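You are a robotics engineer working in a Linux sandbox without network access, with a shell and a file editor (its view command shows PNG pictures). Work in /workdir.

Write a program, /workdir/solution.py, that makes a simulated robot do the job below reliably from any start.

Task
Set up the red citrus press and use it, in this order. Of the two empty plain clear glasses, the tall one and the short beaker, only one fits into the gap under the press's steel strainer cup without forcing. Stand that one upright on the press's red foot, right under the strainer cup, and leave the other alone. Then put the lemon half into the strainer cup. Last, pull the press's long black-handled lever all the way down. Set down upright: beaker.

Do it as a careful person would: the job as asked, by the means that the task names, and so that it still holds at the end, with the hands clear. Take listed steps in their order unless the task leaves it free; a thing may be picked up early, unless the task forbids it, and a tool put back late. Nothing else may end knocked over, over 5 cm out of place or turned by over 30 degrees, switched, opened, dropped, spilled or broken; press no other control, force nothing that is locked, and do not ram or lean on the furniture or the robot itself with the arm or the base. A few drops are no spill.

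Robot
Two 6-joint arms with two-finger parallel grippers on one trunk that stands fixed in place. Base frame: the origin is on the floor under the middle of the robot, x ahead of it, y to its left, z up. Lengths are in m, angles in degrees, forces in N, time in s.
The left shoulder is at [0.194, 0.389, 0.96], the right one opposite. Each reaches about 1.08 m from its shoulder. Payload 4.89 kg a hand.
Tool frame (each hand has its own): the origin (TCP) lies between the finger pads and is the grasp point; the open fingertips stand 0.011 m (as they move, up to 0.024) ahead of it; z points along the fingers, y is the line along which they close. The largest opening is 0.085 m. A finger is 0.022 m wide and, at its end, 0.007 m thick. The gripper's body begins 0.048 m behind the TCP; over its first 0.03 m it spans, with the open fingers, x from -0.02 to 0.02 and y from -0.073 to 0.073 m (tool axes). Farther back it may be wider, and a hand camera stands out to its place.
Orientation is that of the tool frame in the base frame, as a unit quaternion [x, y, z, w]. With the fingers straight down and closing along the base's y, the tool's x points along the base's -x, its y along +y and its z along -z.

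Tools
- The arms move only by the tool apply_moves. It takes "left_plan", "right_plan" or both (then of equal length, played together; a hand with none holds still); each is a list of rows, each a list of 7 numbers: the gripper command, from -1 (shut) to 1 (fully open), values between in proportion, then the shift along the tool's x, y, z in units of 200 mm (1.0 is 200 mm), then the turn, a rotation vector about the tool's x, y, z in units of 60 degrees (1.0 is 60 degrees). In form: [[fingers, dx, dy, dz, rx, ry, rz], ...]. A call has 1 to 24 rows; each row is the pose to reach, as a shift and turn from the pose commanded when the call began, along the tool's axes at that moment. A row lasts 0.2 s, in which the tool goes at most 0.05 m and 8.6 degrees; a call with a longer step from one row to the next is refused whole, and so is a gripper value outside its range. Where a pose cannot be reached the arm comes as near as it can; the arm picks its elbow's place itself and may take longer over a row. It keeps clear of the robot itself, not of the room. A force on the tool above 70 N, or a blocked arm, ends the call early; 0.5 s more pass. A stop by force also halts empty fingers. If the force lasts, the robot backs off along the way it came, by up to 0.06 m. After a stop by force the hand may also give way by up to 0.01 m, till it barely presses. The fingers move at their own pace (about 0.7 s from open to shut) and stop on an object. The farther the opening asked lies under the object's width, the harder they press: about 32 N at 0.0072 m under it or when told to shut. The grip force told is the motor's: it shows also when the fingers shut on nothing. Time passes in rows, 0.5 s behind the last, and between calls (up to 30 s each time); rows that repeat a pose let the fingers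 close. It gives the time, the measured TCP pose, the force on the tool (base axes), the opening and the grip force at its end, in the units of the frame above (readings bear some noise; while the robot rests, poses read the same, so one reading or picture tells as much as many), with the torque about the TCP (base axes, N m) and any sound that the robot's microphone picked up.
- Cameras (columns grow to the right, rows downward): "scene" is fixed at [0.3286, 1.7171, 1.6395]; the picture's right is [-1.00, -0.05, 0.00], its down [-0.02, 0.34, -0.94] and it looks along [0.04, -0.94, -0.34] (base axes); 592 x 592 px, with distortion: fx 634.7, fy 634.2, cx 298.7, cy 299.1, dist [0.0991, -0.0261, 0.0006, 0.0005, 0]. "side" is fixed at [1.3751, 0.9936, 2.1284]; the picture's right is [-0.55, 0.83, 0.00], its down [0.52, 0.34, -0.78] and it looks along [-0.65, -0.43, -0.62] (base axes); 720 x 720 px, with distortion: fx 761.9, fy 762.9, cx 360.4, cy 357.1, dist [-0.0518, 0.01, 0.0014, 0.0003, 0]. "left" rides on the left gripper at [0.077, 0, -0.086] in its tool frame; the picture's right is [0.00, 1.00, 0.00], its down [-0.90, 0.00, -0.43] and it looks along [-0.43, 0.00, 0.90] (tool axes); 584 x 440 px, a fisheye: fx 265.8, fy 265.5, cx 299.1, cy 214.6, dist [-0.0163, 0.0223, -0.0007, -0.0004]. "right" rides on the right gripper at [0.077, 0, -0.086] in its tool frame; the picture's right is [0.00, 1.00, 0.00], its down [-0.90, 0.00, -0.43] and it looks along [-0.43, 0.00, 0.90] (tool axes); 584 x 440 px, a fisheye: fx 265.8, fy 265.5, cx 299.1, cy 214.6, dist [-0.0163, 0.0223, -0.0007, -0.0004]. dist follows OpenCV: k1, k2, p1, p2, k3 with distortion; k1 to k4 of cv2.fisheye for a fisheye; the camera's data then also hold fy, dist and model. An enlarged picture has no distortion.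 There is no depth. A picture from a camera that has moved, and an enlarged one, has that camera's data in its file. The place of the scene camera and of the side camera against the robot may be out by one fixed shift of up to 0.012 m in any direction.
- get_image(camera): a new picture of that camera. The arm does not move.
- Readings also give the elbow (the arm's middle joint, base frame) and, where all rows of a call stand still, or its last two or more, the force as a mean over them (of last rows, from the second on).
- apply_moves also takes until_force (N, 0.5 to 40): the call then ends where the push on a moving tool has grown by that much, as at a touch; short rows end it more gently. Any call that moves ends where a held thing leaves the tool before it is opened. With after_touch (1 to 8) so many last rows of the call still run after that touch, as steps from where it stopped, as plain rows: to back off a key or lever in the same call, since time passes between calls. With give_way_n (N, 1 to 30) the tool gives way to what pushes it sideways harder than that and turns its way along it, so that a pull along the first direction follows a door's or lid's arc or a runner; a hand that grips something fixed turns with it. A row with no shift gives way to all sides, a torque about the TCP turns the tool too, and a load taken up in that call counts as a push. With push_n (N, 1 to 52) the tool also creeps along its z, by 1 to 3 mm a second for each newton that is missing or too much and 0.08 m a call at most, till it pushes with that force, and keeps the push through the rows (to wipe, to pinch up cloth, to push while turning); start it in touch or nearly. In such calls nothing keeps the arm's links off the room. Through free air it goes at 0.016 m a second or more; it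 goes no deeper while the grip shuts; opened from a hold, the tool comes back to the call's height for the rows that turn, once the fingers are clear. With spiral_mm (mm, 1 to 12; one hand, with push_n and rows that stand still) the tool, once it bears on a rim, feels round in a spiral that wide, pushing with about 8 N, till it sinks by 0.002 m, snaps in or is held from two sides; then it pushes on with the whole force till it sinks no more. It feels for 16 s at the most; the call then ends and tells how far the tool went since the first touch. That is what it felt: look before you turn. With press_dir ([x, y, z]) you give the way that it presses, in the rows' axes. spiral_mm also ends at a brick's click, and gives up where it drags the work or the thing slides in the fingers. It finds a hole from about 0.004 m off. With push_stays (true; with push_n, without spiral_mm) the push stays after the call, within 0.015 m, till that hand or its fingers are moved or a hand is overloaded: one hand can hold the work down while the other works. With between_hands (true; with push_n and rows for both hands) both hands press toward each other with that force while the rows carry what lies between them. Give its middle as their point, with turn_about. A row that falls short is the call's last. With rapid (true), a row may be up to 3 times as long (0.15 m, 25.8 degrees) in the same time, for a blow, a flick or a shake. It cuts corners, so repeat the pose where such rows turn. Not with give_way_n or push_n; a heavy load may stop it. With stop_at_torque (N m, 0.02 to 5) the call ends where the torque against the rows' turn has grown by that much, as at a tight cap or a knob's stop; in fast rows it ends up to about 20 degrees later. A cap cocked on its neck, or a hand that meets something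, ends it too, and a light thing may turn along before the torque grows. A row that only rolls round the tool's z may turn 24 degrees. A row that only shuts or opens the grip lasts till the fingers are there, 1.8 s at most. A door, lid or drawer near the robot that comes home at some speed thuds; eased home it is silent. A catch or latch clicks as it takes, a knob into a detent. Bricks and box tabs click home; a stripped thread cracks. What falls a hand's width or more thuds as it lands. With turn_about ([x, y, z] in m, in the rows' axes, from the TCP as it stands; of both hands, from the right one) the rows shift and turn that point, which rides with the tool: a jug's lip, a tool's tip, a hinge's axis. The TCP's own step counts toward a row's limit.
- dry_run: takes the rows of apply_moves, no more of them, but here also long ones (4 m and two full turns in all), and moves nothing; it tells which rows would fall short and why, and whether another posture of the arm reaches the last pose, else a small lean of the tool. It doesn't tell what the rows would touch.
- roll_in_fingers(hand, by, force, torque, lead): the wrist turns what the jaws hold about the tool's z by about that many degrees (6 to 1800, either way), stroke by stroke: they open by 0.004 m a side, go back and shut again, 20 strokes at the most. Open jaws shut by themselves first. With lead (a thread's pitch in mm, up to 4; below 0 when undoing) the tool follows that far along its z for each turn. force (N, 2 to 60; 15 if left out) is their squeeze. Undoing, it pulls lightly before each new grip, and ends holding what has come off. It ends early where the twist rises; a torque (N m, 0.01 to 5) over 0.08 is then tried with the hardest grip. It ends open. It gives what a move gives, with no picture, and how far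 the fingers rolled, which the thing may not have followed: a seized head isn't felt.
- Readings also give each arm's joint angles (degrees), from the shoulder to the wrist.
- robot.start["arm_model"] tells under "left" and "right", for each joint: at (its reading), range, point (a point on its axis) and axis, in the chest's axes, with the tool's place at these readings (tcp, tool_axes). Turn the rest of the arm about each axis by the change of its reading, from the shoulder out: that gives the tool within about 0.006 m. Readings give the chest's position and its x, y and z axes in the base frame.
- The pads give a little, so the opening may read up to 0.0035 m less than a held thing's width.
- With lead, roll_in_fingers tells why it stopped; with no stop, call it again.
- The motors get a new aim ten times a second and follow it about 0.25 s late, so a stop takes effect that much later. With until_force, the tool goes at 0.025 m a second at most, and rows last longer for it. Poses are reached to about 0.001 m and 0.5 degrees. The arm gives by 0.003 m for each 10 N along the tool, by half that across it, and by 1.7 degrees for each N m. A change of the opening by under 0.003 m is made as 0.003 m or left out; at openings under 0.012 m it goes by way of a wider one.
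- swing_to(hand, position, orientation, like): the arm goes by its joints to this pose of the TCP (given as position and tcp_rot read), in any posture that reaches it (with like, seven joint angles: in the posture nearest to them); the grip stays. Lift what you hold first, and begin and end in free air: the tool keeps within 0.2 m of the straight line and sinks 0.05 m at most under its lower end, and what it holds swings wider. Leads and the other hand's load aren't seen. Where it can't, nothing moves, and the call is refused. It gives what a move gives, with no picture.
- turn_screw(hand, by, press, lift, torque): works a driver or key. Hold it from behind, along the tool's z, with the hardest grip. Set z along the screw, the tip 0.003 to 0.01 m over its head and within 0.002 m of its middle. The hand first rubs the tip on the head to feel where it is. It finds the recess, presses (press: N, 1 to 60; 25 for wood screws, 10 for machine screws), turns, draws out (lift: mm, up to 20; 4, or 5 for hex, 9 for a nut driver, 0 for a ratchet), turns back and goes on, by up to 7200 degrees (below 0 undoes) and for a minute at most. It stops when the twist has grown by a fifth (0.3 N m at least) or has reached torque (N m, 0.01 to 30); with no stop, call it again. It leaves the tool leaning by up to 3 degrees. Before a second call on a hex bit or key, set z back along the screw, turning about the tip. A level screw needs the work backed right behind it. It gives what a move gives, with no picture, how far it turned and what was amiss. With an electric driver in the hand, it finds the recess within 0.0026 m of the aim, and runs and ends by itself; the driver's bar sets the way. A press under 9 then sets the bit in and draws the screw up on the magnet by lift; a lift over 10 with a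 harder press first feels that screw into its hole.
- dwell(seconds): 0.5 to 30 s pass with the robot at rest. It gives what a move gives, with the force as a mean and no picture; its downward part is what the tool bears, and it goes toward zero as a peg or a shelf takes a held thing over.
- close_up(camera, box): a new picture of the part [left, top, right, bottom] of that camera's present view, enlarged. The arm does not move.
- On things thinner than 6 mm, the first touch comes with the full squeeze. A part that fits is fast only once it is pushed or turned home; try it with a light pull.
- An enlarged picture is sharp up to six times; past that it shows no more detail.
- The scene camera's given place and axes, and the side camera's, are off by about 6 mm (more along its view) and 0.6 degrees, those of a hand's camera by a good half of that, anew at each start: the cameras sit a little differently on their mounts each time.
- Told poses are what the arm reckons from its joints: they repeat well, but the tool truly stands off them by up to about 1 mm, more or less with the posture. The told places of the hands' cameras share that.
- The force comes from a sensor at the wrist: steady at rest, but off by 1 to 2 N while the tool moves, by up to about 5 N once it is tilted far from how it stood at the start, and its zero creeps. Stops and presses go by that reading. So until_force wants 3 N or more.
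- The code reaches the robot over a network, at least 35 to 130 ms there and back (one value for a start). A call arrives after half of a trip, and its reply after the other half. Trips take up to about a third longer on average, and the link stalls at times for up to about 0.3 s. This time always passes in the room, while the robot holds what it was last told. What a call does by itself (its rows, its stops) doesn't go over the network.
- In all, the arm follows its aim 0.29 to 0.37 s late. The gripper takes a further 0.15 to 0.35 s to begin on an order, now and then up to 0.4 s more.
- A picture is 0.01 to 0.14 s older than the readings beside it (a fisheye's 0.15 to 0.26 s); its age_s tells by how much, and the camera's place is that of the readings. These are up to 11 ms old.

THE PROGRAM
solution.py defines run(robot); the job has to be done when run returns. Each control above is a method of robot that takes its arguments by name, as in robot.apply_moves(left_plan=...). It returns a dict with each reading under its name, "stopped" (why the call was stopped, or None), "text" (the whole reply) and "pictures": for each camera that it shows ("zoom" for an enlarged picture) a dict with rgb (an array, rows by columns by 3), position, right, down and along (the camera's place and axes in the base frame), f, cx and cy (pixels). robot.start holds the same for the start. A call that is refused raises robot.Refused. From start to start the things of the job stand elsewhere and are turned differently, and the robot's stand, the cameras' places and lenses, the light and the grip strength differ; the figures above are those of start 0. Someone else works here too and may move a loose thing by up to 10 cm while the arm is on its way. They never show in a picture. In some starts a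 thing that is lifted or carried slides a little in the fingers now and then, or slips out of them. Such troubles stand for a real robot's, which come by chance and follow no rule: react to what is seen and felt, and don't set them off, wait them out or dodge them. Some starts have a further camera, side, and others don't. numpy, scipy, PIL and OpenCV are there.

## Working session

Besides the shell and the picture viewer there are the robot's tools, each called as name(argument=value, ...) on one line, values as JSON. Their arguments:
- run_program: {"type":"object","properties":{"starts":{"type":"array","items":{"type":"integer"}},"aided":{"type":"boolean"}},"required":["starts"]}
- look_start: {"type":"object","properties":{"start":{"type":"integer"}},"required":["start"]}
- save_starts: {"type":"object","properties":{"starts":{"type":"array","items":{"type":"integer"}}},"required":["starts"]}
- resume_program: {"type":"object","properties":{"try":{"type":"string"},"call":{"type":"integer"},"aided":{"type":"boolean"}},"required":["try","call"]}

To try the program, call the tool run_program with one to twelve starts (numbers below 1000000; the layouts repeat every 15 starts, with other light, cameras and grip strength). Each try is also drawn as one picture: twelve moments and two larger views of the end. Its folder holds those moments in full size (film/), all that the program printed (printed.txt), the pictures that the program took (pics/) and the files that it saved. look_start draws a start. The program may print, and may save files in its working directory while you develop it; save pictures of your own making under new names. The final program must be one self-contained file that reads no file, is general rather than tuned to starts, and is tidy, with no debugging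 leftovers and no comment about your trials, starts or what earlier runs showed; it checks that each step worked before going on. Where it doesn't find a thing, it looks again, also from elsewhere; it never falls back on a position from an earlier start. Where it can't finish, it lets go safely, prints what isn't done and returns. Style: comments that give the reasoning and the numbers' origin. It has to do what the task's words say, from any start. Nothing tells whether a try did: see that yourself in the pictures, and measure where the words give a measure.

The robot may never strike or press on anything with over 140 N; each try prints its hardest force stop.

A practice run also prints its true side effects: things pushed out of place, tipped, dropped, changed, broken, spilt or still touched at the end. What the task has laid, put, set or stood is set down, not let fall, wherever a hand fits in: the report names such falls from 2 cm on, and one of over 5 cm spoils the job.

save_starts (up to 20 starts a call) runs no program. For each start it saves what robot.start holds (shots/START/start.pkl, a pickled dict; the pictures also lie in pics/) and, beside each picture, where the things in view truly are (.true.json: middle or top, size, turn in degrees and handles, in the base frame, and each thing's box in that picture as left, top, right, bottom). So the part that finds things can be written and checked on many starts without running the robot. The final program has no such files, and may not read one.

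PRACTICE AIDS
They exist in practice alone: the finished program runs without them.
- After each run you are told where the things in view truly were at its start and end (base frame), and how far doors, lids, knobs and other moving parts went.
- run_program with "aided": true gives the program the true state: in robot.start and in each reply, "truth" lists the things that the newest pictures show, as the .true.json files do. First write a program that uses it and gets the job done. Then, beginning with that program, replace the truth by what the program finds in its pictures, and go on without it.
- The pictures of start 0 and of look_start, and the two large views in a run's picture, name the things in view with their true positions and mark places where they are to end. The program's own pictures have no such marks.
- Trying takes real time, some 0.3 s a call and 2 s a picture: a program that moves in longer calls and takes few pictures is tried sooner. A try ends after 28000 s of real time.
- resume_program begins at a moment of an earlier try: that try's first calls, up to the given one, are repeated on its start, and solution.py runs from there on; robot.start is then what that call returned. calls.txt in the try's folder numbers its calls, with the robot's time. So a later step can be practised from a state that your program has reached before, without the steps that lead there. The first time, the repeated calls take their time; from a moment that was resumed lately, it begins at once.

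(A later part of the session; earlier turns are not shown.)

```bash
cd /workdir; cat src/50_plan.py
```

```text
# ---------------------------------------------------------------------------------------------------
# Planning the moves
# ---------------------------------------------------------------------------------------------------

# Things are located to about 0.002 m: twice that is the least gap to plan with, and five times is ample.
LEAST, AMPLE = 0.004, 0.010
ABOVE_Z = 1.11  # a TCP at this height has its fingertips well above the clutter
LOW, SKIM = 0.012, 0.008  # the beaker's height over the counter, and over the foot (0.025 m would touch the spout)

# At 32 degrees the hand just fits in under the strainer while its camera stays off the counter. Steeper
# grips only serve to move a thing out of a tight spot first. The lemon is best taken from above.
DIPS, STEEP_DIPS = {BEAKER: (32,), LEMON: (70, 55, 43)}, {BEAKER: (55, 43, 75), LEMON: (85,)}
OPEN_FOR = {BEAKER: MAX_OPENING, LEMON: 0.08}
LET_GO = {BEAKER: MAX_OPENING, LEMON: 0.062}  # no wider, as the fingers are then inside the cup
# Far out on the handle the pull is least; the 0.022 m fingers still lie well inside its end.
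LEVER_GRASP = 0.285

# A way leads down to a grasp by four poses: above the clutter, looking at the thing, near it, round it.
Way = namedtuple("Way", "cost heading poses")
Plan = namedtuple("Plan", "pick carry put")
# How the hand lies on the handle: swung round it (0: pointing along the press's x), leaning toward the
# pivot, and with its camera to the one side or the other.
Hold = namedtuple("Hold", "swing lean flip")


def viewpoint(target, heading, elevation, distance):
    """The pose for looking at a target, which then shows 9 degrees above the picture's middle, off the fingers."""
    rot = tool_rot(heading, elevation + CAMERA_TILT - 9)
    return target - distance * tool_rot(heading, elevation)[:, 2] - rot @ CAMERA, rot


def from_above(poses):
    return [moved(poses[0], max(ABOVE_Z - poses[0][0][2], 0.01) * UP), *poses]


def beaker_ways(place, heading, dip):
    """The beaker is held a little above its middle, and 0.004 m short of its axis so its rim clears the palm."""
    ahead = level(heading)
    grasp = (place + (0.048 if dip in DIPS[BEAKER] else 0.06) * UP - 0.004 * ahead, tool_rot(heading, dip))
    # The last look is taken as late as can be, and the rim shows best from steeply above. A flatter hand
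    # reaches further; under the strainer, only a way in from the side is open.
    for cost, back, height, looking_dip, near in ((0, 0.015, 0.123, 70, 0.03), (0.002, 0.015, 0.123, 55, 0.03),
                                                  (0.005, 0.015, 0.15, 40, 0.03), (0.004, 0.07, 0.105, 70, 0.006)):
        looking = (place + height * UP - (back + 0.004) * ahead, tool_rot(heading, looking_dip))
        yield Way(cost, heading, from_above([looking, moved(grasp, near * UP - 0.85 * back * ahead), grasp]))


def leans(place):
    """Whether a place lies between the levels, as that of a lemon on an edge does."""
    return not np.isclose(place[2], (COUNTER_Z, FOOT_Z, BOARD_Z, GRID_Z)).any()


def lemon_ways(place, heading, dip):
    """The lemon is widest at its cut face, so the fingertips go down to 0.003 m above what it lies on."""
    rot = tool_rot(heading, dip)
    lowest = rot @ [0.011, 0, 0.019]  # half a finger's width, and the tips' lead when they hold the lemon
    # Open fingers don't fit into the cup, so there the way ends above the rim. Where the lemon leans on an
    # edge that is in the fingers' way, a higher grip on its dome has to do as well.
    base = place + (CUP_RIM_Z - GRID_Z if place[2] > SPOUT_Z else 0) * UP
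    for higher in (0, 0.004, 0.008, 0.012) if leans(place) else (0,):
        grasp = (base + (0.003 + higher - lowest[2]) * UP, rot)
        looking = moved(grasp, 0.055 * UP - 0.015 * level(heading))
        yield Way(0.8 * higher, heading, from_above([looking, moved(grasp, 0.035 * UP), grasp]))


def beaker_carries(pick, put, press):
    """Low and level, since a beaker that slips goes down between the fingers until it meets the counter.

    It rises just before the foot, by so much that it clears the edge even then, and stops 0.05 m short of
    the spout, where its middle is well over the foot and the hand is still clear of the strainer.
    """
    start, end = pick.poses[-1], put.poses[-1]
    if abs(end[0][2] - start[0][2]) < 0.005:  # no edge to cross
        yield [moved(start, LOW * UP), moved(end, LOW * UP)]
    short = moved(end, (LOW + SKIM) * UP - 0.05 * level(put.heading))
    x, y, high = press.from_base(short[0])
    y = max(y, FOOT_HIGH[1] + RADIUS[BEAKER] + AMPLE)
    for lift in (LOW, LOW + BOARD_Z - COUNTER_Z):  # the second passes over the board
        lifted = moved(start, lift * UP)
        yield [lifted, *((press.to_base([x, y, z]), end[1]) for z in (lifted[0][2], high)), short]
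        yield [moved(start, max(lift, high - start[0][2]) * UP), short]  # straight, where no low way is free


def lemon_carries(pick, put, press):
    """Low, in case it slips, to beside the press; then up and in, 0.022 m over the cup's rim."""
    lifted, over = moved(pick.poses[-1], 0.028 * UP), moved(put.poses[-1], 0.022 * UP)
    if over[0][2] < lifted[0][2]:  # no need to climb
        yield [lifted, (over[0] * FLAT + lifted[0][2] * UP, over[1])]
    for side in (90, 120, 60, 150):
        out = level(np.degrees(press.yaw) + side)
        yield [lifted, (over[0] * FLAT + 0.15 * out + lifted[0][2] * UP, over[1]), moved(over, 0.12 * out), over]
    yield [lifted, moved(lifted, (over[0][2] - lifted[0][2]) * UP), over]  # straight up, where no low way is free


def held_spheres(name, place, grasp, room):
    """A held thing as small balls along its wall, in the form of hand_spheres.

    On a side where it stands close by something they shrink, just so far that it may move away from there.
    """
    wall = place + np.array([(RADIUS[name] - 0.008) * level(angle) + z * UP
                             for angle in range(0, 360, 30) for z in np.linspace(0.008, HEIGHT[name] - 0.008, 3)])
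    return np.column_stack([(wall - grasp[0]) @ grasp[1], np.minimum(room(wall + LOW * UP) - 1.25 * LEAST, 0.008)])


def plan_move(arm, room, press, name, source, target, dip, banned):
    """The roomiest way to take a thing from source to target, or None. Both things are round: any heading will do."""
    def usable(end, place, opening):
        # The model takes the cup as solid, so the last 0.01 m over it would only seem tight.
        hollow = (0.01 if place[2] > SPOUT_Z else 0.0) * UP
        for heading in range(-180, 180, 10):
            ways = (beaker_ways if name == BEAKER else lemon_ways)(place, heading, dip)
            rated = [(min(arm.clearance([*way.poses[:-1], moved(way.poses[-1], hollow)], room, opening), AMPLE), way)
                     for way in ways if (end, heading) not in banned]
            rated = [(free, way) for free, way in rated if free >= LEAST]
            if rated:
                yield max(rated, key=lambda option: option[0] - option[1].cost)

    def rating(pair):
        (pick_free, pick), (put_free, put) = pair
        turning = abs((pick.heading - put.heading + 180) % 360 - 180)
        return pick_free + put_free - pick.cost - 0.001 * turning / 50  # 0.001 m of room is worth 50 degrees

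    picks = list(usable("pick", source, OPEN_FOR[name]))
    pairs = itertools.product(picks, usable("put", target, LET_GO[name]) if picks else [])
    best, most = None, LEAST
    for (pick_free, pick), (put_free, put) in sorted(pairs, key=rating, reverse=True)[:80]:
        enough = min(pick_free, put_free, SKIM)
        held = held_spheres(name, source, pick.poses[-1], room)
        for carry in (beaker_carries if name == BEAKER else lemon_carries)(pick, put, press):
            if enough > most:
                free = min(arm.clearance(carry, room, 2 * RADIUS[name], held), enough)
                if free > most:
                    best, most = Plan(pick, carry, put), free
    return best


def lever_pose(press, hold, angle, back=0.0):
    """The hand on the handle, or back from it. Unswung, a finger pad pushes it square on, needing no friction."""
    along, ahead = lever_axes(angle)
    side = np.cos(np.radians(hold.swing)) * level(0) + np.sin(np.radians(hold.swing)) * ahead
    z = np.cos(np.radians(hold.lean)) * side - np.sin(np.radians(hold.lean)) * along
    y = hold.flip * np.cross(along, side)
    return press.to_base(PIVOT + LEVER_GRASP * along - back * z), press.rot @ np.stack([np.cross(y, z), y, z], 1)


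def lever_arc(press, hold, first, last):
    """Poses after the first angle up to the last; chords of 2.5 degrees leave the arc by under 0.0001 m."""
    return [lever_pose(press, hold, angle) for angle in np.linspace(first, last, int(abs(last - first) / 2.5) + 2)[1:]]


def lever_path(press, hold):
    """In from 0.1 m back, and down. The aim goes past level, since the arm gives under the load."""
    way_in = [lever_pose(press, hold, LEVER_UP, back) for back in (0.1, 0.0)]
    return way_in + lever_arc(press, hold, LEVER_UP, -4)
```

```bash
cd /workdir; cat devsol.py; cat rep.py; cat inject.py | head -120; ls runs | tail -20
```

```text
import sys; sys.path.insert(0,'/workdir')
import numpy as np, lib, traceback, os
from spy import Spy
np.set_printoptions(precision=4,suppress=True,linewidth=200)
def run(robot0):
    robot=Spy(robot0); say=lambda *a: robot.say('   #',*[round(float(x),3) if isinstance(x,(float,np.floating)) else x for x in a])
    Base=lib.Job
    class J(Base):
        def scores(s,*a): r=Base.scores(s,*a); s.last=r.max(); return r
        def spot(s,view,name,near,reach): r=Base.spot(s,view,name,near,reach); say('spot',name,r,s.last); return r
        def find_press(s): Base.find_press(s); say('coarse',s.press.origin,s.press.yaw)
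        def measure_press(s): Base.measure_press(s); say('fine',np.array([*s.press.origin[:2],s.press.yaw]),s.mount*1000)
        def survey(s):
            Base.survey(s); T={'beaker':'juice beaker'}
            say('board',s.board and s.press.from_base(s.board.origin),s.board and np.degrees(s.board.yaw-s.press.yaw),1)
            say('survey',*[(n[:4],p.round(3).tolist(),T.get(n,n) in robot.th and round(1e3*float(np.linalg.norm(p[:2]-robot.th[T.get(n,n)]['centre'][:2])),1)) for n,p in s.places.items()])
        def plan(s,name,banned): p,t=Base.plan(s,name,banned); say('plan',name,p and (p.pick.heading,p.put.heading,len(p.carry)),t); return p,t
        def move(s,*a): r=Base.move(s,*a); say('move',r); return r
        def escape(s,name): say('LOST',name); Base.escape(s,name)
        def make_way(s,arm,path): r=Base.make_way(s,arm,path); r or say('noway'); return r
        def work_lever(s,arm,hold): r=Base.work_lever(s,arm,hold); say('lever',arm.hand,tuple(hold),r); return r
    lib.Job=J
    if os.path.exists('/workdir/inject.py'):
        import inject; inject.apply(lib,robot,say)
    try: lib.run(robot)
    except Exception as e: robot.say(traceback.format_exc()); print('CRASH',repr(e))
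"""Short report of a run's logs: python3 rep.py 015 [starts]"""
import sys,glob,re,json,numpy as np
for d in sorted(glob.glob(f'/workdir/runs/{sys.argv[1]}_start*'),key=lambda d:int(d.split('start')[-1])):
    s=int(d.split('start')[-1])
    if sys.argv[2:] and str(s) not in sys.argv[2:]: continue
    L=open(d+'/log.txt').read().split('\n'); N=[l[5:] for l in L if l.startswith('   #')]; J=json.load(open(d+'/log.json'))
    f=lambda l,k=-1: float(l.split()[k]); out=[f'{s}({s%15})']
    for l in N:
        if l.startswith('survey'): out.append('S['+','.join(f'{a[0]}{b}' for a,b in re.findall(r"\('(\w+)', \[[^\]]*\], ([\w.]+)\)",l))+']')
        elif l.startswith('spot'): out.append(l[5]+('?' if 'None' in l else '')+f'{f(l):.2f}'[1:])
        elif l.startswith('move') : out.append('|' if 'True' in l else 'BAN')
        elif l.startswith(('LOST','noway','INJ')): out.append(l.upper())
        elif l.startswith('plan') and 'None' in l: out.append('NOPLAN')
        elif l.startswith('lever'): out.append(l[6:].replace(' ',''))
    T=J[-1]['truth']; c=np.array(T["press's strainer"]['top'][:2])
    out+=['off %.0f/%.0f'%tuple(1e3*np.linalg.norm(T[n]['centre'][:2]-c) for n in('juice beaker','lemon half'))]
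    out+=['S%.0f'%max(max(r['read'].get(h+'_grip_force',0) for h in('left','right')) for r in J)]
    out+=['F%.0f'%max(max(r['read'].get(h+'_force',[0,0,0])[2] for h in('left','right')) for r in J)]
    out+=['min%.1f'%min(r['truth']['press lever']['now'] for r in J)]
    out+=[l[:80] for l in L if l.startswith('REFUSED')]
    print(*out)
import os, numpy as np
def apply(lib,robot,say):
    n=int(os.getcwd().split('start')[-1]); mode,k=n//1500,n%15
    J=lib.Job; st={'on':True}
    if mode in(1,2):   # beaker set down off centre
        a=np.radians(n*77%360); d=(0.012 if mode==1 else 0.022)*np.array([np.cos(a),np.sin(a),0])
        T,SD=J.target,J.set_down
        def target(s,name): return T(s,name)+(d if name==lib.BEAKER and st['on'] else 0)
        def set_down(s,name,way):
            SD(s,name,way)
            if name==lib.BEAKER and way.poses[-1][0][2]>0.955 and np.linalg.norm((way.poses[-1][0]-T(s,name))[:2])<0.04 and st['on']:
                st['on']=False; say('INJ',d.round(3)); s.check(name)
        J.target,J.set_down=target,set_down
    if mode in(3,4,5,6,7,8,9,10):   # thing let go on the way
        name,leg,part={3:(lib.BEAKER,1,.6),4:(lib.BEAKER,2,.7),5:(lib.LEMON,2,.6),6:(lib.LEMON,3,.9),7:(lib.BEAKER,1,.5),8:(lib.LEMON,3,.25),9:(lib.LEMON,3,.55),10:(lib.LEMON,3,.7)}[mode]
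        C=J.carry
        def carry(s,nm,plan):
            if nm!=name or not st['on']: return C(s,nm,plan)
            st['on']=False; F=s.arm.follow
            def follow(poses,*a,**kw):
                if poses[0] is plan.carry[leg]:
                    del s.arm.follow
                    p,r=lib.subdivide([s.arm.aim,poses[0]],0.002,1); i=int(len(p)*part)
                    F([(p[i],r[i])],*a,**kw); say('INJ drop')
                    if mode==7: raise lib.GiveUp('test')
                    s.arm.grip(0.072 if name==lib.BEAKER else 0.062); return 'the held thing left the tool'
                return F(poses,*a,**kw)
            s.arm.follow=follow
            return C(s,nm,plan)
        J.carry=carry
    if mode in(11,12,13,14):   # beaker slips down to the surface and is held again
        C=J.carry
        def carry(s,nm,plan):
            if nm!=lib.BEAKER or not st['on'] or plan.carry[-1][0][2]<.975: return C(s,nm,plan)
            st['on']=False; F=s.arm.follow
            leg,part={11:(-1,0),12:(-1,.35),13:(1,.5),14:(-1,.7)}[mode]
            def follow(poses,*a,**kw):
                if poses[0] is plan.carry[leg]:
                    del s.arm.follow
                    p,r=lib.subdivide([s.arm.aim,poses[0]],0.002,1); i=int(len(p)*part)
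                    F([(p[i],r[i])],speed=0.07); say('INJ slip'); s.arm.grip(0.069); s.arm.grip(0.056)
                return F(poses,*a,**kw)
            s.arm.follow=follow
            return C(s,nm,plan)
        J.carry=carry
    if mode in(15,16):   # only one way in for picks off the foot
        W=lib.beaker_ways
        lib.beaker_ways=lambda place,*a:[w for w in W(place,*a) if place[2]>.905 or w.cost=={15:.005,16:.004}[mode]]
    if mode==17: lib.STEEP_DIPS[lib.BEAKER]=(43,)
    if mode in(18,19):   # the program believes the thing 1.5-6 cm off, also at the last look
        name={18:lib.BEAKER,19:lib.LEMON}[mode]; rng=np.random.default_rng(n)
        P,S=J.plan,J.spot
        def plan(s,nm,banned):
            if nm!=name or not st['on']: return P(s,nm,banned)
            true=s.places[nm]
            for _ in range(6):
                a=rng.uniform(0,360); d=rng.uniform(.015,.06)*lib.level(a); s.places[nm]=true+d
                r=P(s,nm,banned)
                if r[0]:
                    st['lie']=true+d; st['on']=False; say('INJ',round(1e3*np.linalg.norm(d)),round((a-r[0].pick.heading+180)%360-180)); return r
            s.places[nm]=true; return P(s,nm,banned)
        def spot(s,view,nm,near,reach):
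            return st.pop('lie') if nm==name and 'lie' in st else S(s,view,nm,near,reach)
        J.plan,J.spot=plan,spot
    if mode in range(20,28):   # lemon let go over the board's edge, d outside it
        d=[.002,.006,.010,.014,.018,.022,.026,.031][mode-20]; C=J.carry
        def carry(s,nm,plan):
            if nm!=lib.LEMON or not st['on']: return C(s,nm,plan)
            st['on']=False; F=s.arm.follow
            def follow(poses,*a,**kw):
                if poses[0] is plan.carry[1]:
                    del s.arm.follow
                    p,r=lib.subdivide([s.arm.aim,poses[0]],0.001,1)
                    i=np.argmax(lib.BOARD(s.board.from_base(p*lib.FLAT+.905*lib.UP))>d)
                    F([(p[i]-.02*lib.UP,r[i])],*a,**kw); say('INJ edge',d)
                    s.arm.grip(0.07); return 'the held thing left the tool'
                return F(poses,*a,**kw)
            s.arm.follow=follow
            return C(s,nm,plan)
        J.carry=carry
    if mode in(28,29,30):   # lemon set down off centre in the cup
        d={28:.010,29:.015,30:.020}[mode]*lib.level(n*77%360); SD=J.set_down
        def set_down(s,name,way):
            if name==lib.LEMON and st['on'] and s.arm.pos[2]>1.05:
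                st['on']=False; say('INJ',round(1e3*np.linalg.norm(d)),round(n*77%360-np.degrees(s.press.yaw))%360); s.arm.follow([lib.moved(s.arm.aim,d)],speed=.05)
                way=way._replace(poses=[lib.moved(p,d) for p in way.poses])
            SD(s,name,way)
        J.set_down=set_down
    if mode: robot.start['pictures'].pop('side',None)
036_start34506
036_start36000
036_start37512
036_start39013
037_start36000
037_start42004
037_start43500
037_start43501
037_start43502
037_start43503
037_start45007
037_start45011
038_start37502
038_start39010
038_start40506
038_start43508
038_start43514
038_start45005
038_start45009
038_start45011
```

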